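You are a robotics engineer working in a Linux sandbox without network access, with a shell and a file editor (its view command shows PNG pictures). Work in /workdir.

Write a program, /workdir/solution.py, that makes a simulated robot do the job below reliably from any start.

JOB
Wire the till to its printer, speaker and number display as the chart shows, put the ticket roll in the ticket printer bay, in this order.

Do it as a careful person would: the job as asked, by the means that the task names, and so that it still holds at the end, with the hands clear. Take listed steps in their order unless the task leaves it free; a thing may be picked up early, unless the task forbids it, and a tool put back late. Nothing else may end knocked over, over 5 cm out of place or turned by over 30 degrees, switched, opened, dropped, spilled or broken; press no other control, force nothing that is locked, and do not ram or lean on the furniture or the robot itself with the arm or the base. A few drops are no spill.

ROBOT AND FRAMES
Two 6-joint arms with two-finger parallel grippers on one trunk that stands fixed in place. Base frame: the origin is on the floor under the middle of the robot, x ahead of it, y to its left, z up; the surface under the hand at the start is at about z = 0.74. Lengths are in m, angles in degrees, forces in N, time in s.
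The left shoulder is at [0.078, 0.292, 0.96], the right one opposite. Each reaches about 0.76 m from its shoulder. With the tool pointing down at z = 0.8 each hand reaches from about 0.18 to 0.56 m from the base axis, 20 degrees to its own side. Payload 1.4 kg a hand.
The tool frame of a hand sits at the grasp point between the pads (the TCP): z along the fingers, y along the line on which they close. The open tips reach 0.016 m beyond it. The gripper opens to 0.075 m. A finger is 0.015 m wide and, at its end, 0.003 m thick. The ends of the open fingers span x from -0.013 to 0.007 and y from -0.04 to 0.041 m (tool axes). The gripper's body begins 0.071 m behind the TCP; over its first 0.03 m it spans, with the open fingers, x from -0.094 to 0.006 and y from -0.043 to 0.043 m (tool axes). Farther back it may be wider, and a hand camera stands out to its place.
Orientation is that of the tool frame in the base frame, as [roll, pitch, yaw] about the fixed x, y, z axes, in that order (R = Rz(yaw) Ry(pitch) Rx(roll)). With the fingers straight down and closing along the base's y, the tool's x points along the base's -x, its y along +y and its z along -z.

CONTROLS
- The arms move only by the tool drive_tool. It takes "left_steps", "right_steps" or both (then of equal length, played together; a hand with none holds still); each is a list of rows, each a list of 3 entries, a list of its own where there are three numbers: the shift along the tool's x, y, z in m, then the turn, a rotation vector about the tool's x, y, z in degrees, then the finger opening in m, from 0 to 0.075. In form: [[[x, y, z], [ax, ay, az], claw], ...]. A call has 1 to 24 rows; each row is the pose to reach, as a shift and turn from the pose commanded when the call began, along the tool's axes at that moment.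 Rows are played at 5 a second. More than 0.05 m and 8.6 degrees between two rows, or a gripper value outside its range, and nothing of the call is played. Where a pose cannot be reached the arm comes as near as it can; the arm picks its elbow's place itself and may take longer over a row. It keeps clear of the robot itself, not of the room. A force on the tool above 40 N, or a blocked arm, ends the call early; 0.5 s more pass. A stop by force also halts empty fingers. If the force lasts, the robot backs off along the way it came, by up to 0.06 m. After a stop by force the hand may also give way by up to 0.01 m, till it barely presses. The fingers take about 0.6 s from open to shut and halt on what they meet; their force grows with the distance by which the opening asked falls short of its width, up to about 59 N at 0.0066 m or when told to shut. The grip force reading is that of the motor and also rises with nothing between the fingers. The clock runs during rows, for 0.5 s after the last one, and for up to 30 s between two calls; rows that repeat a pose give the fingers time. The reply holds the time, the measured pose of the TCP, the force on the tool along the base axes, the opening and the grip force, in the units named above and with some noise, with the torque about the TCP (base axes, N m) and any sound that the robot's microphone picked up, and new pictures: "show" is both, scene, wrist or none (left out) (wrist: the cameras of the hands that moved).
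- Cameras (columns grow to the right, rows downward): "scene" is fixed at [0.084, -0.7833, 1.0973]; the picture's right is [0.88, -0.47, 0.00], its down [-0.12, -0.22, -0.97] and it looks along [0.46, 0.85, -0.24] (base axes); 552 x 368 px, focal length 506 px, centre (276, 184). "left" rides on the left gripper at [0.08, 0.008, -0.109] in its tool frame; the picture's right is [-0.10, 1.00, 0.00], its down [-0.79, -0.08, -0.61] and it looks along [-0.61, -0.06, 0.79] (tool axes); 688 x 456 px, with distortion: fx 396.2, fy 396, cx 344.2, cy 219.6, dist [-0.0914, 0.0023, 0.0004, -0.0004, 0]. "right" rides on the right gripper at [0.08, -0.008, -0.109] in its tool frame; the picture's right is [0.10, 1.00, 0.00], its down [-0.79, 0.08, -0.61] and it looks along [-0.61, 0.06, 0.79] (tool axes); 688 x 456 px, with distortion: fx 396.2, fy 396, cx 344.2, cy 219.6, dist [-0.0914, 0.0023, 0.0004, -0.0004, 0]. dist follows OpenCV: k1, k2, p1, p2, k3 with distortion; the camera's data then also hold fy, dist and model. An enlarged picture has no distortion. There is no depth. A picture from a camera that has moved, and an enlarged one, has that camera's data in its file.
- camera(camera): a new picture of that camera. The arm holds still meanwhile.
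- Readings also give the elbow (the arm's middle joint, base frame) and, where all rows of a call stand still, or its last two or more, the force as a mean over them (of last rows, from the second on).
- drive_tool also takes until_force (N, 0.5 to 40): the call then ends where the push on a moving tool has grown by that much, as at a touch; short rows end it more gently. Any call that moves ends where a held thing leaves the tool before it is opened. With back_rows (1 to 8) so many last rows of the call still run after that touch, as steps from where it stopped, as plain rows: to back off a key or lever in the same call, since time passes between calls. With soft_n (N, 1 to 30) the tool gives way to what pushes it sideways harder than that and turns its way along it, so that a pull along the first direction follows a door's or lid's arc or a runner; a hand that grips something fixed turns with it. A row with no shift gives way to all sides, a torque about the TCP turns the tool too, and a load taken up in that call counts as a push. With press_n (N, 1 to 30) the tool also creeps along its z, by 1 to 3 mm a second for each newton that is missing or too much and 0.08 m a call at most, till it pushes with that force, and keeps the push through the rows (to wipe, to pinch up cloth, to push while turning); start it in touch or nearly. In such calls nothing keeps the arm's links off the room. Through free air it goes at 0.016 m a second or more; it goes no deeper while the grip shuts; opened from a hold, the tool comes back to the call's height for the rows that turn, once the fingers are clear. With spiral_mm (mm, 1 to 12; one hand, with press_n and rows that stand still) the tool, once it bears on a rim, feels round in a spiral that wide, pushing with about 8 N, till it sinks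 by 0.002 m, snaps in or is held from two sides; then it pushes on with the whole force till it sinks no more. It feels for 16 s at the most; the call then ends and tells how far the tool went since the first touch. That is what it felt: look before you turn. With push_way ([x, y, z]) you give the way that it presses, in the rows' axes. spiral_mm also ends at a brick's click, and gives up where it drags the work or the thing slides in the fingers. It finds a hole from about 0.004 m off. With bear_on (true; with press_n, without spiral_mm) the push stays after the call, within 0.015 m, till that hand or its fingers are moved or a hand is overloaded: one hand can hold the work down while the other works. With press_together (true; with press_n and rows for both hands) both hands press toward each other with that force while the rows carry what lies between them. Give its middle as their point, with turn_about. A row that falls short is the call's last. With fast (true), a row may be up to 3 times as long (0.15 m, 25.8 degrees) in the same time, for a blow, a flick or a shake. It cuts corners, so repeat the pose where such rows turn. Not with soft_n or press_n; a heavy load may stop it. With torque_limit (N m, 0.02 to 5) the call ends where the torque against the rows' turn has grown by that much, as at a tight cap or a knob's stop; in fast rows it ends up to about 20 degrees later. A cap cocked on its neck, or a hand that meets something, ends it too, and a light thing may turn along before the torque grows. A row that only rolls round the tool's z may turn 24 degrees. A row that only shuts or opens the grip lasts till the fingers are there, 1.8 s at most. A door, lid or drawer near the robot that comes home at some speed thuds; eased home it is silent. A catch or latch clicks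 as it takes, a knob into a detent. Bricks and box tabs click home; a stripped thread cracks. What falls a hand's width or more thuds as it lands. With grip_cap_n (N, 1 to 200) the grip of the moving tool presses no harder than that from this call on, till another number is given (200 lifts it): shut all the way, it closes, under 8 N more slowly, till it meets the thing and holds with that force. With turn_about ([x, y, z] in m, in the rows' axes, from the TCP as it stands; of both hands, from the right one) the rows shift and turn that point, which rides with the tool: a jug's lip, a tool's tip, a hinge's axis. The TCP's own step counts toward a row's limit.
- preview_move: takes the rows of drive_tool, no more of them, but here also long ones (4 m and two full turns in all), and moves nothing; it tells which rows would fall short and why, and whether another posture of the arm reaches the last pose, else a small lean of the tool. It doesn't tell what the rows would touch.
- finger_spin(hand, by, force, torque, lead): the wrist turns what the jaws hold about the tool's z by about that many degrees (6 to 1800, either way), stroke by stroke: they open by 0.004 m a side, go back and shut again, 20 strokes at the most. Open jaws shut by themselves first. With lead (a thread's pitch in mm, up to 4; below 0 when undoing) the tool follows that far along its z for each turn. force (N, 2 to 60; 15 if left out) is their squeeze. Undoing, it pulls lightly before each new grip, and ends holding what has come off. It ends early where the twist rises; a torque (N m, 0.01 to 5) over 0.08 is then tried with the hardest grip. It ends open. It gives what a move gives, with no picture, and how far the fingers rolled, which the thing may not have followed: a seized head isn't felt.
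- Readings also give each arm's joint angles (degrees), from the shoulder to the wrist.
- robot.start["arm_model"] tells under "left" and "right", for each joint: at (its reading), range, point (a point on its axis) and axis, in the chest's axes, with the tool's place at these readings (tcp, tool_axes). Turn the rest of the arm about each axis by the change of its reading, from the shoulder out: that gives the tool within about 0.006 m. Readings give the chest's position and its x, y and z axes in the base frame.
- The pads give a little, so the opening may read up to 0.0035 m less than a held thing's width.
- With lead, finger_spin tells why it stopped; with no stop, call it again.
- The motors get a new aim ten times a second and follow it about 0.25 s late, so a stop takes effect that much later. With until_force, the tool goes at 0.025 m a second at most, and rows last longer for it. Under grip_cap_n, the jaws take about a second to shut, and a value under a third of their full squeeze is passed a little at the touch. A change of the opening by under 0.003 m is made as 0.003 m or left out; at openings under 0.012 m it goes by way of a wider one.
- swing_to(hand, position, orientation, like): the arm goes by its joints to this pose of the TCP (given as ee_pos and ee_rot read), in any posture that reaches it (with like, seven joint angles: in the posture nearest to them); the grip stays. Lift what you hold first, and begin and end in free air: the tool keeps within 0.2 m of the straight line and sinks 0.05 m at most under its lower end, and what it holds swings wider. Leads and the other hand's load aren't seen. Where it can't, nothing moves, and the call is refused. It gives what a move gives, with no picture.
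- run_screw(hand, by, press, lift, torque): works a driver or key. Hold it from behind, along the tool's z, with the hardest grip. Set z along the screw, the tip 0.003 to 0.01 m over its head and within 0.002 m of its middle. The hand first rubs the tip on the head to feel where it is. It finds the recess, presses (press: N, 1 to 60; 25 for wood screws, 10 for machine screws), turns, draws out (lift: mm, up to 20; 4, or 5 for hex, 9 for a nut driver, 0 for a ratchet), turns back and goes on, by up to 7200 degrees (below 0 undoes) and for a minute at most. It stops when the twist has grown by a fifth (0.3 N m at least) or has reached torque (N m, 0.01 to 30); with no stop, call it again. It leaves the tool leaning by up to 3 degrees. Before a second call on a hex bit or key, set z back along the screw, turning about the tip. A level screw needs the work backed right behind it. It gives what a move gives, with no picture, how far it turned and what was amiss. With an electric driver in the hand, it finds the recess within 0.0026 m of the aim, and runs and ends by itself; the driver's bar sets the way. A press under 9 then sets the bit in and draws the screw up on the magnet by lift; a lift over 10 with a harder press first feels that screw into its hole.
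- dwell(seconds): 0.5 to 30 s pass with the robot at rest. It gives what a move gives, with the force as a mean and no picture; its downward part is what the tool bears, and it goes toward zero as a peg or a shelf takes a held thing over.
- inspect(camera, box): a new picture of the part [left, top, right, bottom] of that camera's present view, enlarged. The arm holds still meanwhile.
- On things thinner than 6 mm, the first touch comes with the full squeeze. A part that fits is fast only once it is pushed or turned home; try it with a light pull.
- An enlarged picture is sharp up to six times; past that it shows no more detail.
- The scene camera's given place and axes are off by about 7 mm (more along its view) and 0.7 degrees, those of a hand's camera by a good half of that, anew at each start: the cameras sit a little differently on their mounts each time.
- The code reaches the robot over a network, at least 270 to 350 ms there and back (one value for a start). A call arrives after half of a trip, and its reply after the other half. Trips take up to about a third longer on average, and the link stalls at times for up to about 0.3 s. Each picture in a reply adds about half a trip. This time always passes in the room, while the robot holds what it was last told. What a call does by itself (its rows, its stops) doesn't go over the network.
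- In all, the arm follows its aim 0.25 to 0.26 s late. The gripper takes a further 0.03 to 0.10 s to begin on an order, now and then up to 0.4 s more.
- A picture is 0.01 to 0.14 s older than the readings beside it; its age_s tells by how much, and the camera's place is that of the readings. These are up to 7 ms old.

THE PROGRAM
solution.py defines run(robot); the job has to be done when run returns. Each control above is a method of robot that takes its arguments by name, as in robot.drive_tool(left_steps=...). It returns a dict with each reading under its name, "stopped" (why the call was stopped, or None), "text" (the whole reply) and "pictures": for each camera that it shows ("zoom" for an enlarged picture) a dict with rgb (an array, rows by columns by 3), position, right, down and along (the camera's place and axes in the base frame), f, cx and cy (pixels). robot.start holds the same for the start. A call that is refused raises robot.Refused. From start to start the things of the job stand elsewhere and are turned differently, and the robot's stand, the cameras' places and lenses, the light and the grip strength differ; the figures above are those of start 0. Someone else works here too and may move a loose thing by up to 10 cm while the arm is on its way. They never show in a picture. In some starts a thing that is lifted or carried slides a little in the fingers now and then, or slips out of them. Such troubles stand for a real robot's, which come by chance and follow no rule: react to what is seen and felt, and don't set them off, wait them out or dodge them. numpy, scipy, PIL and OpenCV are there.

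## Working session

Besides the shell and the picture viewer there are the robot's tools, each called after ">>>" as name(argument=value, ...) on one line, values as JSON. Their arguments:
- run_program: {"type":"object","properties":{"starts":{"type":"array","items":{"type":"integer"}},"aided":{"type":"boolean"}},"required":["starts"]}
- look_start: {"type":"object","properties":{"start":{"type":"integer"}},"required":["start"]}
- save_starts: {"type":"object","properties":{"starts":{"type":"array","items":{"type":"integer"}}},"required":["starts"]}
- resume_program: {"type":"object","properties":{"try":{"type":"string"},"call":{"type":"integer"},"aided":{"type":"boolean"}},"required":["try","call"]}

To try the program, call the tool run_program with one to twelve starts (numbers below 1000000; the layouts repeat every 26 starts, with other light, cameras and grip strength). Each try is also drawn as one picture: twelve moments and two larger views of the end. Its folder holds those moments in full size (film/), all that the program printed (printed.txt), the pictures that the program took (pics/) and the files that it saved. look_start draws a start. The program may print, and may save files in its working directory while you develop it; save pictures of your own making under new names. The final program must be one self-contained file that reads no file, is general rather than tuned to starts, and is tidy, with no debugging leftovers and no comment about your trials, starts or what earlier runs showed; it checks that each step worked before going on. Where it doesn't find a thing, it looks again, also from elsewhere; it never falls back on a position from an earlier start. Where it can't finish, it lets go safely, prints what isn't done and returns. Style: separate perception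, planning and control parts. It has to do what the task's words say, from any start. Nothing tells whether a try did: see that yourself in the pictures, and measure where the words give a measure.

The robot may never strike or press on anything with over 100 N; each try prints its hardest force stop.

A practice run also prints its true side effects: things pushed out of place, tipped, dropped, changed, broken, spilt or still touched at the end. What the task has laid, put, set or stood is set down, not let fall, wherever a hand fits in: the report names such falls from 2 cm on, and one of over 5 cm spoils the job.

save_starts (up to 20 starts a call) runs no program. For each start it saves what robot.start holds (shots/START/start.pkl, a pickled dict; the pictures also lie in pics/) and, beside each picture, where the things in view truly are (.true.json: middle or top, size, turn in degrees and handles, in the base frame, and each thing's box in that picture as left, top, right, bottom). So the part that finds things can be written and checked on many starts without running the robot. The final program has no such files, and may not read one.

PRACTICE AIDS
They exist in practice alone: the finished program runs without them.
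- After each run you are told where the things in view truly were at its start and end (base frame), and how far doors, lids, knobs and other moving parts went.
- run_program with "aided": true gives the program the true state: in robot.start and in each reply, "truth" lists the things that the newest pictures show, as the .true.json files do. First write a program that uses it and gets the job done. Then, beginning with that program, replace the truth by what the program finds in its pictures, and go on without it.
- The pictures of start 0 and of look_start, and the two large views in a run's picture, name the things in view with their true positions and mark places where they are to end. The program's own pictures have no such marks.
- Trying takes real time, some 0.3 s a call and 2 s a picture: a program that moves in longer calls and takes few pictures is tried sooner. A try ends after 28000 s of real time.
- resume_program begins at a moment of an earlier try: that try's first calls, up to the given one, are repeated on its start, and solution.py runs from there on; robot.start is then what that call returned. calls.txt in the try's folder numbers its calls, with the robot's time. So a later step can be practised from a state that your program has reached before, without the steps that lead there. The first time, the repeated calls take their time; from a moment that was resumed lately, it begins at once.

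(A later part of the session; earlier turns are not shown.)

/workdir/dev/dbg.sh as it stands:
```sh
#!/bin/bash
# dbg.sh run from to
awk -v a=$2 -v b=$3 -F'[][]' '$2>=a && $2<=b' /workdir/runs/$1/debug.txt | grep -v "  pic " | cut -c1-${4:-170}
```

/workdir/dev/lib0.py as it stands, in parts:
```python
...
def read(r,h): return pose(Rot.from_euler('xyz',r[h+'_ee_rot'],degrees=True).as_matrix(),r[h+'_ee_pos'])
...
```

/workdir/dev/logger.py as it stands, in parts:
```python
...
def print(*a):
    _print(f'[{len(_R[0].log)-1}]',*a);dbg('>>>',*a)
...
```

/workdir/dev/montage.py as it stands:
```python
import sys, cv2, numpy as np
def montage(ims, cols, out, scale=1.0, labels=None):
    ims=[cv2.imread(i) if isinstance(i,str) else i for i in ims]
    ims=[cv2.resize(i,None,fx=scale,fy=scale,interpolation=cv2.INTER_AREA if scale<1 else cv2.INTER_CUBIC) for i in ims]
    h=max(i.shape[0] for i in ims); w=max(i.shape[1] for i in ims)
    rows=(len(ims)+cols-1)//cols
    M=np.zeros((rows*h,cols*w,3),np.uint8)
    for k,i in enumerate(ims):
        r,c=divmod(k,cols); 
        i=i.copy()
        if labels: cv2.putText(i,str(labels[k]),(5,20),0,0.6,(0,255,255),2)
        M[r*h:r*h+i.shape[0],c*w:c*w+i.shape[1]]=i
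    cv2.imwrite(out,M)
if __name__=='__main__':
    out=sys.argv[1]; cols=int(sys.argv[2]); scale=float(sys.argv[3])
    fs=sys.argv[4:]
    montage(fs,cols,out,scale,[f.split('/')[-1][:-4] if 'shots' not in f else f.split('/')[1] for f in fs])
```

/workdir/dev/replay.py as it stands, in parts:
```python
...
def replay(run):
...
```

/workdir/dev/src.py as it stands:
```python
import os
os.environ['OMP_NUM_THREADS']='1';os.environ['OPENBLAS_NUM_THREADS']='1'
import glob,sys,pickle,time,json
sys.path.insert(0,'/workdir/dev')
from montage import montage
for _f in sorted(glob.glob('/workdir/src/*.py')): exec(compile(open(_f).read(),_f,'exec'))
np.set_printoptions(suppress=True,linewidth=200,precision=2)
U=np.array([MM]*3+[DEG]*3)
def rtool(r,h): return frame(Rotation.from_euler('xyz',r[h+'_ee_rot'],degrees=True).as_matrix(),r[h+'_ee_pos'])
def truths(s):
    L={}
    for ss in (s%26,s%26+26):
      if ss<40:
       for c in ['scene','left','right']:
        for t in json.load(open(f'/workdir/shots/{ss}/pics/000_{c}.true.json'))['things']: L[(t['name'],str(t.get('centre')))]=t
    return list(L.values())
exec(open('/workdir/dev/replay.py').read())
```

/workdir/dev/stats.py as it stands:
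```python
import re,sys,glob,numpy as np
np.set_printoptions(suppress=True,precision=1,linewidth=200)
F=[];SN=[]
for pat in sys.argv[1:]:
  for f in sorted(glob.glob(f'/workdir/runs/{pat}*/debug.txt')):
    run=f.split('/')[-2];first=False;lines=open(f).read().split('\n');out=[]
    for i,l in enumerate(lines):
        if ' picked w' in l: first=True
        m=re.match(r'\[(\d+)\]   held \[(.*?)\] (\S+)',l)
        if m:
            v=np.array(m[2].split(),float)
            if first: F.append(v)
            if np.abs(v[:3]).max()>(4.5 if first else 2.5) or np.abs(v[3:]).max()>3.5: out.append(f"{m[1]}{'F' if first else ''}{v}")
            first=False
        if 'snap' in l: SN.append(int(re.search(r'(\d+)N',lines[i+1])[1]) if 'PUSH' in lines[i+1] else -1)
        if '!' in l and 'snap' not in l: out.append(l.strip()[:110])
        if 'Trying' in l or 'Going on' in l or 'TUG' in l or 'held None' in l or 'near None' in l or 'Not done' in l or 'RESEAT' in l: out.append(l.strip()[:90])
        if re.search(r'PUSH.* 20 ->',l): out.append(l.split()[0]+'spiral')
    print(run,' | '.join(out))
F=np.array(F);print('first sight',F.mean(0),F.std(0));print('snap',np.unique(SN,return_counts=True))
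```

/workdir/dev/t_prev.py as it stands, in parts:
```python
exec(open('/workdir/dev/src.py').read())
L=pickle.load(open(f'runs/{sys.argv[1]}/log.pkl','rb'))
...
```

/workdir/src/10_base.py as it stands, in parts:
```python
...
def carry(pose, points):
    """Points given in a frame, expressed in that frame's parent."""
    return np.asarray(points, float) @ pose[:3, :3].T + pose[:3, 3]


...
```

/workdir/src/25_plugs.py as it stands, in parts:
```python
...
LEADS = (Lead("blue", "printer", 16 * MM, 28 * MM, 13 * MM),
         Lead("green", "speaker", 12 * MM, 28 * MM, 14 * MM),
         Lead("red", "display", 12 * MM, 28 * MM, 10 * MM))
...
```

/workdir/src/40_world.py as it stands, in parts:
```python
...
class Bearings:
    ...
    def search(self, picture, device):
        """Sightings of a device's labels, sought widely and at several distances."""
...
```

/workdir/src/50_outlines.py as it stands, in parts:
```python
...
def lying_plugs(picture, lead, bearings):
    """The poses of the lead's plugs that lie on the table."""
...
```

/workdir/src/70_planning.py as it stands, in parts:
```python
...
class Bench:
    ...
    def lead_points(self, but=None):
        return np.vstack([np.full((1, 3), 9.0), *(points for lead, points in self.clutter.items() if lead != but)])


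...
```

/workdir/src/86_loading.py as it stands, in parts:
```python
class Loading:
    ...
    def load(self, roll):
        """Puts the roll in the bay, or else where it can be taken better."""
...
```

```bash
cd /workdir; python - <<'P'
import json
d=json.load(open('shots/15/pics/000_scene.true.json'))
for t in d['things']: print(t)
P
cat > dev/t_len.py <<'P'
exec(open('/workdir/dev/src.py').read())
from scipy.sparse.csgraph import dijkstra
from scipy.spatial.distance import cdist
for run in sys.argv[1:]:
  for i,r,c,h,P,B,seen in replay(run):
    if c=='zoom' or r[h+'_width']<0.07: continue
    for lead in LEADS:
        pl=lying_plugs(P,lead,B[h])
        if len(pl)==2:
            pts=lead_points(P,lead);pts=pts[np.linalg.norm(pts-pl[0][:3,3],axis=1)<.6];pts=np.unique(np.round(pts/.003),axis=0)*.003
            D=cdist(pts,pts);D[D>.022]=0
            a,b=[np.linalg.norm(pts-carry(p,(-lead.length,0,0)),axis=1).argmin() for p in pl]
            print(run,i,lead.colour,'%.3f'%dijkstra(D,indices=a)[b],'apart %.3f'%np.linalg.norm(pts[a]-pts[b]))
    if i>260: break
P
python dev/t_len.py 024_start18 024_start14; dev/dbg.sh 024_start22 0 140 170 | grep -v "PUSH\|glimpse\|held\|SIGHT\|closed in\|grasp w"
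```

```text
{'name': 'blue lead', 'centre': [0.273, 0.316, 0.743], 'corners': [[0.281, 0.387, 0.742], [0.225, 0.272, 0.742], [0.305, 0.209, 0.746], [0.373, 0.365, 0.746]], 'top_z': 0.746, 'box': [193, 121, 240, 174]}
{'name': 'blue plug', 'centre': [0.327, 0.2, 0.746], 'size': [0.016, 0.012, 0.051], 'yaw': -114.0, 'tilt': 90, 'foot_top_z': [0.74, 0.752], 'box': [219, 172, 235, 181]}
{'name': 'blue plug', 'centre': [0.395, 0.356, 0.746], 'size': [0.016, 0.012, 0.051], 'yaw': -114.0, 'tilt': 90, 'foot_top_z': [0.74, 0.752], 'box': [240, 125, 256, 134]}
{'name': 'green lead', 'centre': [0.347, 0.084, 0.743], 'corners': [[0.385, 0.159, 0.746], [0.326, 0.134, 0.742], [0.346, 0.032, 0.742], [0.414, 0.032, 0.746]], 'top_z': 0.746, 'box': [221, 188, 255, 233]}
{'name': 'green plug', 'centre': [0.409, 0.165, 0.746], 'size': [0.012, 0.012, 0.052], 'yaw': -77.0, 'tilt': 90, 'foot_top_z': [0.74, 0.752], 'box': [245, 183, 261, 189]}
{'name': 'green plug', 'centre': [0.438, 0.038, 0.746], 'size': [0.012, 0.012, 0.052], 'yaw': -77.0, 'tilt': 90, 'foot_top_z': [0.74, 0.752], 'box': [255, 224, 272, 230]}
{'name': 'red lead', 'centre': [0.286, -0.071, 0.743], 'corners': [[0.377, 0.111, 0.746], [0.275, 0.085, 0.745], [0.294, -0.215, 0.742], [0.408, -0.233, 0.746]], 'top_z': 0.746, 'box': [193, 203, 255, 327]}
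{'name': 'red plug', 'centre': [0.398, 0.113, 0.746], 'size': [0.012, 0.012, 0.048], 'yaw': -84.0, 'tilt': 89, 'foot_top_z': [0.74, 0.752], 'box': [242, 200, 258, 205]}
{'name': 'red plug', 'centre': [0.43, -0.231, 0.746], 'size': [0.012, 0.012, 0.048], 'yaw': -85.0, 'tilt': 90, 'foot_top_z': [0.74, 0.752], 'box': [255, 320, 272, 326]}
{'name': 'ticket roll', 'centre': [0.379, 0.65, 0.773], 'size': [0.044, 0.058, 0.058], 'yaw': -125.0, 'tilt': 2, 'foot_top_z': [0.743, 0.803], 'box': [235, 35, 252, 58]}
{'name': 'ticket printer bay', 'top': [0.534, 0.41, 0.82], 'size': [0.05, 0.064], 'yaw': -90.0}
024_start18 0 green 0.259 apart 0.129
024_start18 0 red 0.562 apart 0.345
024_start18 0 blue 0.345 apart 0.168
024_start18 0 green 0.252 apart 0.127
024_start18 8 blue inf apart 0.174
024_start18 8 green inf apart 0.130
024_start18 52 green inf apart 0.130
024_start18 106 green inf apart 0.130
024_start18 120 green inf apart 0.130
024_start18 120 red inf apart 0.352
024_start18 149 red inf apart 0.346
024_start14 0 green 0.262 apart 0.128
024_start14 0 blue inf apart 0.170
024_start14 0 green inf apart 0.127
024_start14 5 blue inf apart 0.167
024_start14 8 blue inf apart 0.169
024_start14 8 green inf apart 0.129
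024_start14 107 green inf apart 0.131
024_start14 110 green inf apart 0.128
024_start14 150 red inf apart 0.347
024_start14 225 red inf apart 0.347
[5]   roll_on_table ('(669,86,772.6,h91)', 'lean 0', array([-125.7,   71. ,  -76.4])) [78. 78. 78.] [([0.666, 0.086, 0.773], 0.0, 2)]
[8]   lying blue ['(583,29,743.3,h-20)', '(522,-130,746.8,h-21)']
[8] STUDY left the blue lead into the printer
[11]  device (669,-17,740.0,h-45) off [ 0.   0.3 -0.   0.9  0.5 -1.1] mount [-4.5 -2.9  0.9 -0.1 -0.   0.3]
[19]   lying blue ['(581,33,745.0,h-21)']
[21] PICK left the blue lead into the printer (581,33,745.0,h-21) tilt 44
[24]   near ('(579,33,746.1,h-21)', array([-1.8, -0.5,  1.1,  0. ,  0. ,  0.4])) 1.00 true [0.569, 0.036, 0.746] -112.0 90
[26]   near ('(579,32,745.9,h-21)', array([ 0.6, -0.4, -0.2,  0. ,  0. , -0. ])) 0.99 true [0.569, 0.036, 0.746] -112.0 90
[29]  picked w 0.0148 [ 0.1  0.  -0.2  0.  -0.   0.1]
[89]    ! [] stopped in row 5 (left hand): the arm was blocked; the commanded pose is now the measured one
[90] >>> Trying again, as the left arm did not get there: stopped in row 5 (left hand): the arm was blocked; the commanded pose is now the measured one.
[101]   lying blue ['(620,33,745.8,h-41)', '(520,-131,745.0,h-50)']
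[101] STUDY left the blue lead into the till
[104]  device (506,-223,740.0,h-48) off [-0.   0.3  0.1  0.8  0.9 -1.2] mount [-4.9 -2.7  0.5  0.   0.2  0.3]
[112]   lying blue ['(518,-130,746.1,h-50)']
[114] PICK left the blue lead into the till (518,-130,746.1,h-50) tilt 44
[117]   near ('(518,-130,746.0,h-50)', array([ 0. , -0.3, -0.1,  0. ,  0. ,  0. ])) 0.99 true [0.51, -0.12, 0.746] -140.0 90
[119]   near ('(518,-130,745.8,h-50)', array([ 0.2, -0. , -0.2,  0. ,  0. ,  0.2])) 1.00 true [0.51, -0.12, 0.746] -140.0 90
[122]  picked w 0.0148 [-1.6  0.  -2.  -0.2  0.7  0.2]
[133]    ! ['heard: snap'] None
[138] >>> Plugged the blue lead into the till.
```

```bash
cd /workdir; dev/dbg.sh 024_start22 29 92 170; grep -h SEATED runs/024_*/debug.txt | awk '{print $3,$4,$0}' | sort -k2 | head -30;  grep -h SEATED runs/024_*/debug.txt | wc -l
```

```text
[29]  picked w 0.0148 [ 0.1  0.  -0.2  0.  -0.   0.1]
[33]   held [ 0.4  0.  -0.5  0.4  0.1 -0.3] 0.96
[33]  SIGHT [-18.1  -0.7   1.9   0.3  -0.2  -0.1] true [0.637, 0.013, 0.787] -135.0 90
[35]   glimpse failed
[35]   held [ 0.4  0.2  0.4  0.1 -0.  -0. ] 0.93
[35]  SIGHT [-3.3  1.3  0.8  0.2  0.  -0.2] true [0.649, 0.007, 0.786] -135.0 90
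[37]   glimpse failed
[37]   held [-0.3  0.1 -0.2 -0.1  0.1  0.2] 0.91
[37]  SIGHT [-3.4  0.4  0.6  0.1  0.1 -0.2] true [0.649, 0.007, 0.785] -135.0 90
[38]  PUSH 0 0N [0. 0.] 1 -> [ 0.3  0.5  0.6  0.1  0.1 -0.2] f [-6.5  2.7  0.2]
[39]  PUSH 4 4N [0. 0.] 1 -> [ 4.2 -0.1  2.2 -0.1  0.  -0.1] f [-7.9  7.1  1.3]
[40]  PUSH 10 9N [0. 0.] 1 -> [ 5.8 -0.9  1.7 -0.3  0.9  0.3] f [-12.7  12.2   3.9]
[41]  PUSH 4 4N [0. 0.] 20 -> [ 4.4  0.1  0.  -0.2 -0.1  0.1] f [ 4.9 -0.5 -1.2]
[42]  PUSH 10 9N [0. 0.] 1 -> [ 6.  -0.6  0.1 -0.3  1.2  0.2] f [-11.8  10.6   3.2]
[43]  PUSH -8 0N [0. 0.] 1 -> [-8.5 -0.8 -2.  -0.2  0.2  0.2] f [11.9 -4.9 -2.4]
[45]   held [-0.3 -0.1  0.1 -0.1 -0.  -0.1] 0.93
[45]  SIGHT [-9.8 -1.4 -4.1 -0.3  0.4  0.2] true [0.642, 0.007, 0.781] -135.0 90
[47]   held [ 0.2  0.1 -0.5  0.  -0.1  0.1] 0.92
[47]  SIGHT [-3.3  1.4  2.   0.1 -0.4  0.2] true [0.648, 0.004, 0.787] -135.0 90
[49]   held [-0.  -0.3  0.  -0.1  0.1  0. ] 0.94
[49]  SIGHT [-3.2  0.4 -0.3 -0.3  0.2 -0.1] true [0.648, 0.004, 0.785] -135.0 90
[50]  PUSH 0 0N [0. 0.] 1 -> [ 1.   0.2  1.3 -0.1 -0.1 -0.1] f [-4.1  2.9  1.1]
[51]  PUSH 4 4N [0. 0.] 1 -> [ 3.7 -0.3  0.6 -0.1 -0.  -0. ] f [-3.7  3.7  0.9]
[52]  PUSH 10 9N [0. 0.] 1 -> [ 5.4 -1.7  0.7 -0.4  1.   0.2] f [-12.9  11.    4.2]
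[53]  PUSH 4 4N [0. 0.] 20 -> [ 4.1 -0.6  0.5 -0.2 -0.  -0.2] f [ 8.7 -1.3  1.1]
[54]  PUSH 10 9N [0. 0.] 1 -> [ 5.8 -1.1 -0.2 -0.5  1.3  0.2] f [-15.6  11.9   2.8]
[55]  PUSH -8 0N [0. 0.] 1 -> [-9.4 -0.8 -3.2  0.   0.6  0.2] f [ 5.8 -2.1 -0.2]
[57]   held [ 0.1  0.1  0.5 -0.  -0.1 -0. ] 0.93
[57]  SIGHT [-9.9 -1.2 -3.8 -0.   0.6  0.1] true [0.642, 0.007, 0.782] -135.0 89
[59]   held [-0.1  0.1 -0.2 -0.1  0.1  0. ] 0.91
[59]  SIGHT [-2.5  1.2  2.   0.2 -0.5  0.1] true [0.649, 0.004, 0.787] -135.0 90
[61]   held [-0.  -0.1  0.3  0.   0.1 -0. ] 0.94
[61]  SIGHT [-5.4  0.4 -2.3 -0.1  0.2  0. ] true [0.647, 0.005, 0.783] -135.0 90
[62]  PUSH 0 0N [ 0.  -1.5] 1 -> [ 1.   0.7 -0.3  0.  -0.1 -0.2] f [-6.1  2.6 -0.3]
[63]  PUSH 4 4N [ 0.  -1.5] 1 -> [ 3.5 -0.8 -0.2 -0.3  0.3 -0. ] f [-9.6  6.4  2.6]
[64]  PUSH 10 9N [ 0.  -1.5] 1 -> [ 5.4 -1.1 -1.4 -0.4  1.3  0.3] f [0.8 4.6 4.4]
[65]  PUSH 4 4N [ 0.  -1.5] 20 -> [ 3.6 -0.1 -1.9 -0.3  0.1 -0.2] f [3.4 1.3 0.3]
[66]  PUSH 10 9N [ 0.  -1.5] 1 -> [ 5.5 -0.3 -1.5 -0.3  1.1  0.3] f [0.5 5.8 5.3]
[67]  PUSH 14 12N [0. 0.] 1 -> [ 6.9 -0.9 -1.2 -0.4  2.   0.4] f [-12.8  12.2   3.5]
[68]  PUSH 14 15N [0. 0.] 1 -> [ 7.6 -0.6 -0.6 -0.4  1.7  0.5] f [-0.3  7.4  5. ]
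[69]  PUSH 14 18N [0. 0.] 1 -> [ 8.1 -0.8  0.1 -0.3  1.5  0.4] f [-14.2  15.3   4.2]
[70]  PUSH 14 21N [0. 0.] 1 -> [ 8.9 -0.8  0.9 -0.4  1.4  0.5] f [-17.2  15.8   3.6]
[71]  PUSH 14 9N [0. 0.] 1 -> [ 5.9 -0.2 -1.7 -0.5  1.9  0.5] f [1.1 5.7 6.7]
[72]  PUSH 14 0N [0. 0.] 1 -> [ 3.5  0.1 -4.3 -0.5  2.5  0.6] f [-9.2  6.5  2.8]
[73]  PUSH -8 0N [0. 0.] 1 -> [-9.1 -0.9 -2.3 -0.1  0.3  0.4] f [ 6.2 -3.  -1.7]
[75]   held [ 0.2  0.  -0.  -0.2 -0.2 -0. ] 0.94
[75]  SIGHT [-9.4 -1.1 -3.4 -0.3  0.3  0.3] true [0.643, 0.006, 0.782] -134.0 90
[77]   held [ 0.4  0.4  0.1  0.1 -0.3 -0. ] 0.85
[77]  SIGHT [-1.9  1.7  3.1  0.1 -0.6 -0.1] true [0.65, 0.004, 0.788] -135.0 90
[79]   held [-0.3 -0.5 -0.2 -0.   0.1 -0.1] 0.94
[79]  SIGHT [-4.1  1.2 -0.4  0.  -0.1 -0.1] true [0.648, 0.005, 0.785] -135.0 90
[80]  PUSH 0 0N [1.5 0. ] 1 -> [ 0.1  1.7  0.4  0.  -0.2 -0.2] f [-11.5   4.8   0.4]
[81]  PUSH 4 4N [1.5 0. ] 1 -> [ 3.7  0.6  1.9 -0.4  0.3 -0.1] f [-10.4   4.6   1. ]
[82]  PUSH 10 9N [1.5 0. ] 1 -> [ 5.7 -0.2  1.1 -0.7  1.1 -0.1] f [-13.2  11.    3.8]
[83]  PUSH 4 4N [1.5 0. ] 20 -> [ 4.2  1.5  0.3 -0.2  0.1 -0.1] f [4.1 0.8 0.5]
[84]  PUSH 10 9N [1.5 0. ] 1 -> [ 5.7  0.8  0.1 -0.2  1.2  0.2] f [-18.4  12.8   3.7]
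[85]  PUSH 14 12N [0. 0.] 1 -> [ 7.5  0.4 -0.3 -0.4  1.7  0.4] f [-16.8  13.7   5.2]
[86]  PUSH 14 15N [0. 0.] 1 -> [ 8.3  0.9  0.3 -0.2  1.7  0.7] f [-5.5  9.3  5.3]
[87]  PUSH 14 18N [0. 0.] 1 -> [ 9.3  0.6  1.  -0.2  1.5  0.5] f [-13.4  14.8   3.5]
[88]  PUSH 14 21N [0. 0.] 1 -> [ 9.8  0.3  0.8 -0.1  1.4  0.5] f [-17.8  17.3   3.6]
[89]    ! [] stopped in row 5 (left hand): the arm was blocked; the commanded pose is now the measured one
[90]  PUSH 14 24N [0. 0.] 1 -> [ 4.3  0.4 -3.9 -0.1  2.8  0.7] f [ 6.2 -2.2 -1. ]
[90] >>> Trying again, as the left arm did not get there: stopped in row 5 (left hand): the arm was blocked; the commanded pose is now the measured one.
[91]  PUSH -15 0N [0. 0.] 1 -> [-9.8 -0.5  3.6 -0.1 -1.3 -0.1] f [0.4 0.1 0.3]
green 0.78 [358]   SEATED green 0.78 [ 1.3 -0.7  0. ] 
green 0.80 [242]   SEATED green 0.80 [ 3.5 -0.2 -2.1] 
green 0.81 [378]   SEATED green 0.81 [ 0.8  0.2 -1.4] 
green 0.82 [359]   SEATED green 0.82 [ 1.2  0.  -1.9] 
green 0.83 [238]   SEATED green 0.83 [ 0.3  0.2 -1.7] 
red 0.83 [312]   SEATED red 0.83 [ 1.2  0.2 -1.1] 
red 0.84 [364]   SEATED red 0.84 [ 0.9 -0.  -1. ] 
green 0.85 [203]   SEATED green 0.85 [ 1.7  0.2 -1.7] 
red 0.85 [316]   SEATED red 0.85 [ 1.  0. -1.] 
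green 0.86 [361]   SEATED green 0.86 [ 0.4  0.4 -0.6] 
green 0.86 [381]   SEATED green 0.86 [ 0.5  0.2 -1.8] 
green 0.87 [235]   SEATED green 0.87 [ 0.6  0.1 -1.1] 
green 0.88 [198]   SEATED green 0.88 [ 0.5  0.3 -0.4] 
green 0.88 [201]   SEATED green 0.88 [ 0.6  0.2 -1.5] 
red 0.88 [362]   SEATED red 0.88 [ 1.2  0.2 -1.4] 
green 0.89 [202]   SEATED green 0.89 [ 1.5  0.3 -1.7] 
green 0.89 [410]   SEATED green 0.89 [ 1.3  0.3 -1.8] 
green 0.90 [366]   SEATED green 0.90 [ 0.6  0.3 -1.4] 
green 0.91 [199]   SEATED green 0.91 [ 1.8  0.1 -1.5] 
green 0.91 [363]   SEATED green 0.91 [ 0.2  0.2 -0.7] 
red 0.91 [372]   SEATED red 0.91 [ 1.8  0.5 -1.2] 
green 0.92 [356]   SEATED green 0.92 [ 2.3 -0.3 -0.2] 
green 0.93 [219]   SEATED green 0.93 [ 0.7  0.3 -1.5] 
blue 0.94 [326]   SEATED blue 0.94 [ 0.8 -0.   0. ] 
green 0.94 [356]   SEATED green 0.94 [ 0.6  0.3 -1.1] 
green 0.94 [359]   SEATED green 0.94 [ 0.8  0.3 -1.7] 
red 0.94 [369]   SEATED red 0.94 [ 0.4  0.1 -1.3] 
red 0.94 [413]   SEATED red 0.94 [ 3.3  0.4 -1.7] 
blue 0.94 [95]   SEATED blue 0.94 [ 0.8 -0.  -0. ] 
green 0.95 [196]   SEATED green 0.95 [ 1.1  0.3 -1.6] 
96
```

```bash
cd /workdir; python dev/stats.py 024 | cut -c1-600; dev/dbg.sh 024_start21 105 160 170
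```

```text
024_start1 
024_start11 [264]   near None 0.58 true [0.424, 0.219, 0.751] -35.0 74 | [264] >>> Trying again, as the red plug is not below the fingers. | [292]   near None 0.44 true [0.424, 0.219, 0.751] -35.0 74 | [292] >>> Trying again, as the red plug is not below the fingers. | [314]   near None 0.58 true [0.424, 0.219, 0.751] -35.0 74 | [314] >>> Trying again, as the red plug is not below the fingers. | [340]   near None 0.57 true [0.425, 0.218, 0.75] -32.0 76 | 348F[1.1 0.  3.2 0.1 6.2 0. ]
024_start12 [168] >>> Trying again, as the right hand cannot reach the socket of the speaker. | [175] >>> Trying again, as the left hand cannot make out the speaker. | [176] >>> Going on, though the left arm cannot reach. | [180] >>> Trying again, as the left hand cannot make out the speaker. | [181] >>> Going on, though the left arm cannot reach. | [185] >>> Trying again, as the left hand cannot make out the speaker. | [186] >>> Going on, though the left arm cannot reach. | [207] >>> Trying again, as the right hand cannot make out the speaker. | [231] >>> Trying again, as the right hand canno
024_start13 [29] TUG (430,121,745.0,h-13) at (378,133,756.2,h167) tilt 15 | [100] >>> Trying again, as the blue plug cannot be brought to lie well. | [198] >>> Trying again, as the blue plug cannot be brought to lie well. | [296] >>> Trying again, as the blue plug cannot be brought to lie well. | [394] >>> Trying again, as the blue plug cannot be brought to lie well. | [492] >>> Trying again, as the blue plug cannot be brought to lie well. | [590] >>> Trying again, as the blue plug cannot be brought to lie well. | [688] >>> Trying again, as the blue plug cannot be brought to lie well. | [786] 
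024_start14 38[ 4.8 -0.9 -0.   0.1 -1.5 -1. ] | 40[-4.5  1.   0.3  0.   1.3  0.9] | 253F[-6.3 -0.1 -0.5 -0.2 -0.1 -0.4]
024_start15 137F[-5.   0.2  1.2 -0.   0.1  0.3] | [262] >>> Trying again, as the red plug is not where it was. | [414] >>> Trying again, as the red plug is not where it was. | [446] >>> Trying again, as the red plug is not where it was. | [473] >>> Trying again, as the red plug is not where it was. | [495] >>> Trying again, as the red plug is not where it was. | [526] >>> Trying again, as the red plug is not where it was. | [560] >>> Trying again, as the red plug is not where it was. | [590] >>> Trying again, as no loose red plug is to be seen. | [614] >>> Trying again, as no loose red plug is
024_start18 
024_start19 254F[-4.7 -0.3 -0.8 -0.3 -0.6 -0.2]
024_start20 224F[-5.3  0.3  0.7 -0.   1.8  0. ] | [295] >>> Trying again, as the red plug is not where it was. | [343] >>> Trying again, as the red plug is not where it was. | [391] >>> Trying again, as the red plug is not where it was. | [518] >>> Trying again, as no loose red plug is to be seen. | [547] >>> Trying again, as the red plug is not where it was. | [576] >>> Trying again, as the red plug is not where it was. | [605] >>> Trying again, as the red plug is not where it was. | [630] >>> Trying again, as no loose red plug is to be seen. | [632] >>> Not done: wiring the till to the displ
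024_start21 135F[-5.6  0.2  1.3 -0.3 -0.7 -0. ] | [135] >>> Trying again, as the green plug is held too short to go home.
024_start22 [41]spiral | [53]spiral | [65]spiral | [83]spiral | [89]    ! [] stopped in row 5 (left hand): the arm was blocked; the commanded pose is now the measured one | [90] >>> Trying again, as the left arm did not get there: stopped in row 5 (left hand): th | [220] >>> Trying again, as the right hand cannot reach the socket of the speaker. | [249] >>> Trying again, as the right hand cannot reach the socket of the speaker. | [278] >>> Trying again, as the right hand cannot reach the socket of the speaker. | [307] >>> Trying again, as the right hand cannot reach the socket of the speaker. 
024_start23 
first sight [-0.8  0.   0.5 -0.2 -0.1  0. ] [2.1 0.3 0.8 0.4 0.9 0.4]
snap (array([12, 15, 18, 21]), array([20, 27,  9,  1]))
[107]   lying green ['(390,-257,745.2,h14)', '(382,-135,744.7,h10)']
[107] STUDY right the green lead into the speaker
[113]  device (477,-330,740.0,h-0) off [-0.  -0.1  0.1  2.1  0.4  0.5] mount [-3.2 -2.8 -5.2  0.1  0.   0. ]
[121]   lying green ['(375,-266,744.4,h14)', '(366,-144,744.8,h9)']
[123] PICK right the green lead into the speaker (375,-266,744.4,h14) tilt 44
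[126]   near ('(379,-263,744.1,h15)', array([ 4.7,  1.6, -0.3,  0. ,  0. ,  0.8])) 0.96 true [0.372, -0.268, 0.746] -75.0 90
[128]   near ('(380,-263,745.0,h14)', array([ 0.8,  0.2,  0.9,  0. ,  0. , -0.6])) 0.91 true [0.372, -0.268, 0.746] -75.0 90
[129]  closed in [ 0.2  0.4 -0.6 -0.1  0.1 -0. ] f [-1.1, -0.7, 2.0]
[130]  grasp w 0.0108 f [-1.1, -0.5, 2.3]
[131]  picked w 0.0107 [ 0.6  0.  -0.2 -0.1 -0.1 -0.1]
[135]   held [-5.6  0.2  1.3 -0.3 -0.7 -0. ] 0.97
[135] >>> Trying again, as the green plug is held too short to go home.
[145]   lying green ['(368,-145,744.0,h35)', '(404,-331,744.6,h-2)']
[145] STUDY right the green lead into the speaker
[148]  device (479,-331,740.0,h-0) off [-0.   0.4 -0.4  2.4  0.4  0.5] mount [-3.  -2.9 -5.1  0.1 -0.1  0.1]
[156]   lying green ['(408,-330,744.1,h-0)']
[158] PICK right the green lead into the speaker (408,-330,744.1,h-0) tilt 44
```

```bash
cd /workdir; dev/dbg.sh 024_start22 138 184 170;  python dev/montage.py dev/m0.png 3 0.8 runs/024_start21/v0135.jpg runs/024_start14/v0253.jpg runs/024_start14/v0255.jpg runs/024_start14/v0036.jpg runs/024_start14/v0038.jpg runs/024_start14/v0040.jpg runs/024_start22/v0049.jpg runs/024_start22/v0079.jpg $(ls runs/024_start22/v017*.jpg | tail -1); dev/dbg.sh 024_start14 20 52;  dev/dbg.sh 024_start14 240 264
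```

```text
[138] >>> Plugged the blue lead into the till.
[142]   lying blue ['(621,37,743.4,h-30)']
[142] STUDY left the blue lead into the printer
[145]  device (668,-18,740.0,h-45) off [-0.   0.3  0.2  0.8  0.9 -1.3] mount [-4.7 -2.6  0.6  0.   0.1  0.3]
[153]   lying blue ['(626,34,745.1,h-29)']
[155] PICK left the blue lead into the printer (626,34,745.1,h-29) tilt 44
[158]   near ('(625,36,745.3,h-29)', array([-1.2,  1.4,  0.1,  0. ,  0. ,  0.3])) 1.00 true [0.615, 0.04, 0.746] -119.0 90
[160]   near ('(625,36,744.5,h-28)', array([-0.1, -0.5, -0.7,  0. ,  0. ,  0. ])) 1.00 true [0.615, 0.04, 0.746] -119.0 90
[161]  closed in [ 1.  -0.1 -0.8  0.2  0.1  0. ] f [-1.9, 0.6, 1.7]
[162]  grasp w 0.0148 f [-2.6, 0.5, 1.3]
[163]  picked w 0.0148 [ 1.3  0.   0.1  0.1 -0.1  0.2]
[167]   held [-0.1  0.1 -0.2  0.   0.1 -0.2] 0.93
[167]  SIGHT [-19.4  -0.4   2.9   0.3  -0.3   0. ] true [0.636, 0.014, 0.788] -135.0 90
[169]   held [-0.3  0.4 -0.1 -0.   0.1  0.1] 0.91
[169]  SIGHT [-4.7  2.9  0.6  0.1  0.1  0.2] true [0.648, 0.006, 0.786] -135.0 90
[171]   held [ 0.  -0.3 -0.1 -0.  -0.1 -0.1] 0.93
[171]  SIGHT [-4.5 -0.6 -1.1  0.   0.1 -0.1] true [0.646, 0.004, 0.784] -135.0 90
[173]   held [ 0.1 -0.1 -0.1 -0.   0.1 -0. ] 0.93
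[173]  SIGHT [-3.7 -0.3  0.5  0.1  0.1 -0.1] true [0.647, 0.003, 0.786] -135.0 90
[174]  PUSH 0 0N [0. 0.] 1 -> [ 0.9 -1.1  0.2  0.1 -0.  -0.2] f [-6.   3.1  1. ]
[175]  PUSH 4 4N [0. 0.] 1 -> [ 5.  -1.6  1.1  0.  -0.3 -0.1] f [-8.6  4.2 -2.5]
[176]  PUSH 10 9N [0. 0.] 1 -> [12.1 -2.   2.1 -0.1 -0.6 -0.2] f [-10.7   8.4  -0.3]
[177]  PUSH 14 12N [0. 0.] 1 -> [14.4 -2.1  2.6 -0.2 -0.3 -0.4] f [0.6 4.6 1.6]
[178]    ! ['heard: snap'] None
[178]  PUSH 14 15N [0. 0.] 1 -> [18.8 -2.4  4.   0.3 -1.3 -0.3] f [-7.8  9.4 -1. ]
[179]  PUSH 14 -3N [0. 0.] 1 -> [14.3  0.7 -0.7  0.1 -0.   0.1] f [-4.8  1.7 -2.1]
[180]  PUSH 14 9N [0. 0.] 1 -> [17.8 -2.2  2.5  0.1 -1.  -0.4] f [-8.4  6.  -2.4]
[181]  PUSH 14 0N [0. 0.] 1 -> [15.1  0.3  0.1 -0.1 -0.4 -0. ] f [-5.3  2.8 -2.2]
[183] >>> Plugged the blue lead into the printer.
[22]   lying blue ['(381,182,744.2,h-8)']
[24] PICK left the blue lead into the till (381,182,744.2,h-8) tilt 44
[27]   near ('(381,182,745.7,h-7)', array([ 0.1, -0.1,  1.5,  0. ,  0. ,  0.2])) 1.00 true [0.371, 0.186, 0.746] -97.0 90
[29]   near ('(381,182,745.9,h-7)', array([0. , 0.1, 0.2, 0. , 0. , 0.1])) 1.00 true [0.371, 0.186, 0.746] -97.0 90
[30]  closed in [ 0.4  0.7 -0.7  0.1 -0.   0.1] f [-0.4, 0.9, 1.7]
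[31]  grasp w 0.0149 f [-0.4, -0.2, 0.1]
[32]  picked w 0.0149 [ 0.7  0.  -0.2  0.   0.   0.1]
[36]   held [ 0.8 -0.1  0.2 -0.  -0.1 -0.2] 1.00
[36]  SIGHT [-20.   -0.3   2.4  -0.   -0.3  -0.2] true [0.429, 0.144, 0.787] -87.0 90
[38]   held [ 4.8 -0.9 -0.   0.1 -1.5 -1. ] 0.88
[38]  SIGHT [-0.1 -2.5  0.6  0.1 -1.4 -1.1] true [0.445, 0.143, 0.786] -87.0 90
[40]   held [-4.5  1.   0.3  0.   1.3  0.9] 1.00
[40]  SIGHT [-8.4  1.5 -1.4  0.2  1.4  0.8] true [0.441, 0.146, 0.785] -86.0 88
[42]   held [-0.4 -0.  -0.3 -0.   0.1  0. ] 1.00
[42]  SIGHT [-4.6 -1.1  1.  -0.3  0.2  0.1] true [0.444, 0.144, 0.786] -87.0 89
[43]  PUSH 0 0N [0. 0.] 1 -> [ 0.2  0.5  1.   0.  -0.1  0.2] f [-1.8  0.6  0.8]
[44]  PUSH 4 4N [0. 0.] 1 -> [ 5.4  1.1  1.1  0.1 -0.3  0.3] f [-2.8  0.  -1. ]
[45]  PUSH 10 9N [0. 0.] 1 -> [13.   2.   1.9  0.3 -0.6  0.5] f [-9.2 -0.6  0.8]
[46]  PUSH 14 12N [0. 0.] 1 -> [15.   2.3  2.5  0.4 -0.2  0.4] f [-15.9   0.5   0.3]
[47]    ! ['heard: snap'] None
[47]  PUSH 14 15N [0. 0.] 1 -> [19.4  1.8  3.4  0.  -1.   0.6] f [-10.9   2.   -4.7]
[48]  PUSH 14 -3N [0. 0.] 1 -> [14.1 -0.9 -0.4  0.1  0.1 -0.2] f [ 3.   0.1 -1.7]
[49]  PUSH 14 9N [0. 0.] 1 -> [18.1  1.8  2.7 -0.1 -0.9  0.5] f [-6.6  0.6 -5.1]
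[50]  PUSH 14 0N [0. 0.] 1 -> [14.8 -1.   0.3 -0.1 -0.4  0.1] f [ 2.2 -0.8 -1.6]
[52] >>> Plugged the blue lead into the till.
[240] PICK right the red lead into the display (384,-280,742.3,h-5) tilt 48
[243]   near ('(384,-281,742.9,h-6)', array([ 1. , -1.1,  0.5,  0. ,  0. , -0.9])) 0.88 true [0.339, -0.283, 0.746] -96.0 90
[245]   near ('(387,-280,744.4,h-5)', array([2.5, 1.2, 1.5, 0. , 0. , 0.5])) 0.86 true [0.339, -0.283, 0.746] -96.0 90
[247]  closed in [-0.1 -0.2 -0.   0.1  0.   0.1] f [-0.7, -0.4, -2.2]
[248]  grasp w 0.0106 f [-1.0, 0.1, 0.0]
[249]  picked w 0.0106 [-0.1  0.  -0.1  0.  -0.   0.1]
[253]   held [-6.3 -0.1 -0.5 -0.2 -0.1 -0.4] 0.95
[253]  SIGHT [-26.4  -0.7   0.5  -0.4  -0.4  -0.5] true [0.434, -0.315, 0.785] -90.0 90
[255]   held [-0.8  0.  -0.2  0.5  0.5  0.2] 0.97
[255]  SIGHT [-6.6  0.1 -0.3  0.6  0.3 -0. ] true [0.454, -0.315, 0.785] -90.0 90
[256]  PUSH 0 0N [0. 0.] 1 -> [-2.2 -0.  -0.2  0.1  0.2 -0.1] f [-1.8  0.   0. ]
[257]  PUSH 4 4N [0. 0.] 1 -> [ 3.7 -0.2  0.1 -0.   0.  -0.2] f [-5.8  0.  -0.5]
[258]  PUSH 10 9N [0. 0.] 1 -> [ 8.9 -0.3  0.8 -0.1  0.  -0.1] f [-16.5   0.4   2.6]
[259]    ! ['heard: snap'] None
[259]  PUSH 11 12N [0. 0.] 1 -> [13.3 -1.   1.9 -0.  -0.2 -0.1] f [-10.4   0.8  -3.6]
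[260]  PUSH 11 -3N [0. 0.] 1 -> [ 9.2 -1.8 -1.1  0.1  0.2 -0.2] f [ 8.5  0.3 -3.5]
[261]  PUSH 11 9N [0. 0.] 1 -> [12.2 -1.2  1.2 -0.  -0.5 -0.1] f [-6.8 -0.2 -4.7]
[262]  PUSH 11 0N [0. 0.] 1 -> [10.1  0.1 -1.1 -0.1  0.2 -0. ] f [-2.8 -0.5  1.5]
[264] >>> Plugged the red lead into the display.
```

View /workdir/dev/m0.png

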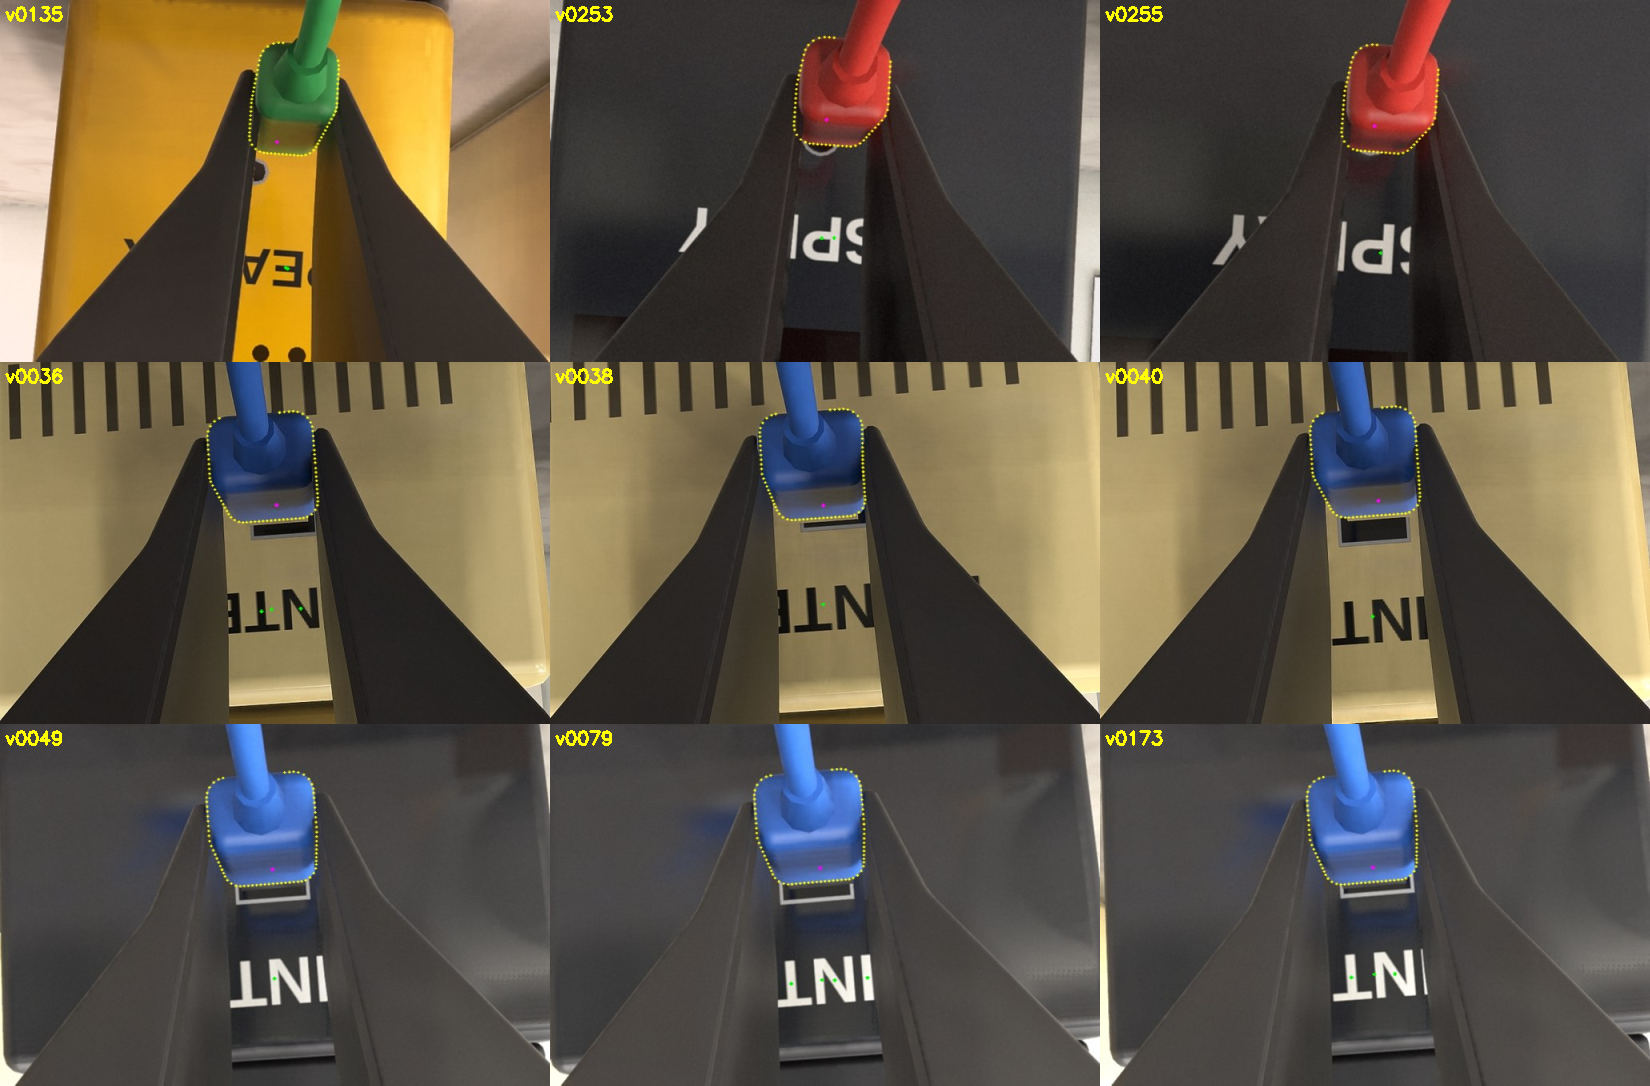

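```bash
cd /workdir; cat > dev/stats3.py <<'P'
import re,sys,glob,numpy as np
np.set_printoptions(suppress=True,precision=1,linewidth=200)
R=[]
tip={'blue':13,'green':14,'red':10}
for pat in sys.argv[1:]:
  for f in sorted(glob.glob(f'/workdir/runs/{pat}*/debug.txt')):
    cur=None
    for l in open(f):
        m=re.search(r'\] PICK (\w+) the (\w+) lead into the (\w+) .*tilt (\S+)',l)
        if m: cur=dict(run=f.split('/')[-2],n=l.split()[0],col=m[2],tilt=m[4],near=[],held=[],home=None);continue
        if not cur: continue
        m=re.search(r"  near \('.*?', array\(\[(.*?)\]\)\) (\S+)",l)
        if m: cur['near'].append(np.r_[np.array(m[1].split(','),float)[:3],float(m[2])])
        m=re.search(r'  held \[(.*?)\]',l)
        if m: cur['held'].append(np.array(m[1].split(),float)[:3])
        m=re.search(r'PUSH 1\d 0N .*-> \[(.*?)\]',l)
        if m: cur['home']=float(m[1].split()[0])-tip[cur['col']]
        if 'Plugged' in l and cur['home'] is not None and len(cur['near'])==2: R.append(cur);cur=None
for col in tip:
    A=np.array([[r['near'][0][0],r['near'][1][0],r['near'][0][2]+r['near'][1][2],sum(r['held'])[0],r['home'],r['near'][1][3]] for r in R if r['col']==col])
    true=A[:,3]-A[:,4]
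    print(col,len(A),'near1',A[:,0].mean().round(1),A[:,0].std().round(1),'near2',A[:,1].mean().round(1),A[:,1].std().round(1),'held',A[:,3].mean().round(1),A[:,3].std().round(1),'home',A[:,4].mean().round(1),A[:,4].std().round(1))
    print('   error after near: %.1f +- %.1f'%(true.mean(),true.std()),' without near: %.1f +- %.1f'%((true+A[:,0]+A[:,1]).mean(),(true+A[:,0]+A[:,1]).std()), 'worst',np.sort(true)[[0,1,2,-2,-1]],np.sort(true+A[:,0]+A[:,1])[[0,1,2,-2,-1]])
P
python dev/stats3.py 024 022; grep -c "PUSH 1. 0N" runs/022_start0/debug.txt
```

```text
blue 42 near1 -0.0 0.8 near2 -0.2 0.7 held 0.9 0.9 home 2.1 0.7
   error after near: -1.2 +- 0.9  without near: -1.4 +- 1.2 worst [-2.7 -2.5 -2.5  0.9  1.1] [-3.8 -3.7 -3.7  1.   1.4]
green 39 near1 1.7 2.0 near2 0.5 1.3 held -1.5 1.7 home 2.6 1.0
   error after near: -4.1 +- 1.6  without near: -1.9 +- 1.6 worst [-8.5 -7.6 -6.6 -1.1  0.1] [-5.8 -5.5 -4.4  0.6  1.2]
red 35 near1 1.1 1.3 near2 0.4 1.2 held -2.6 1.8 home 2.1 0.9
   error after near: -4.7 +- 1.5  without near: -3.2 +- 1.3 worst [-7.3 -7.2 -7.  -2.5 -0.4] [-7.1 -5.6 -5.1 -1.1  0.1]
6
```

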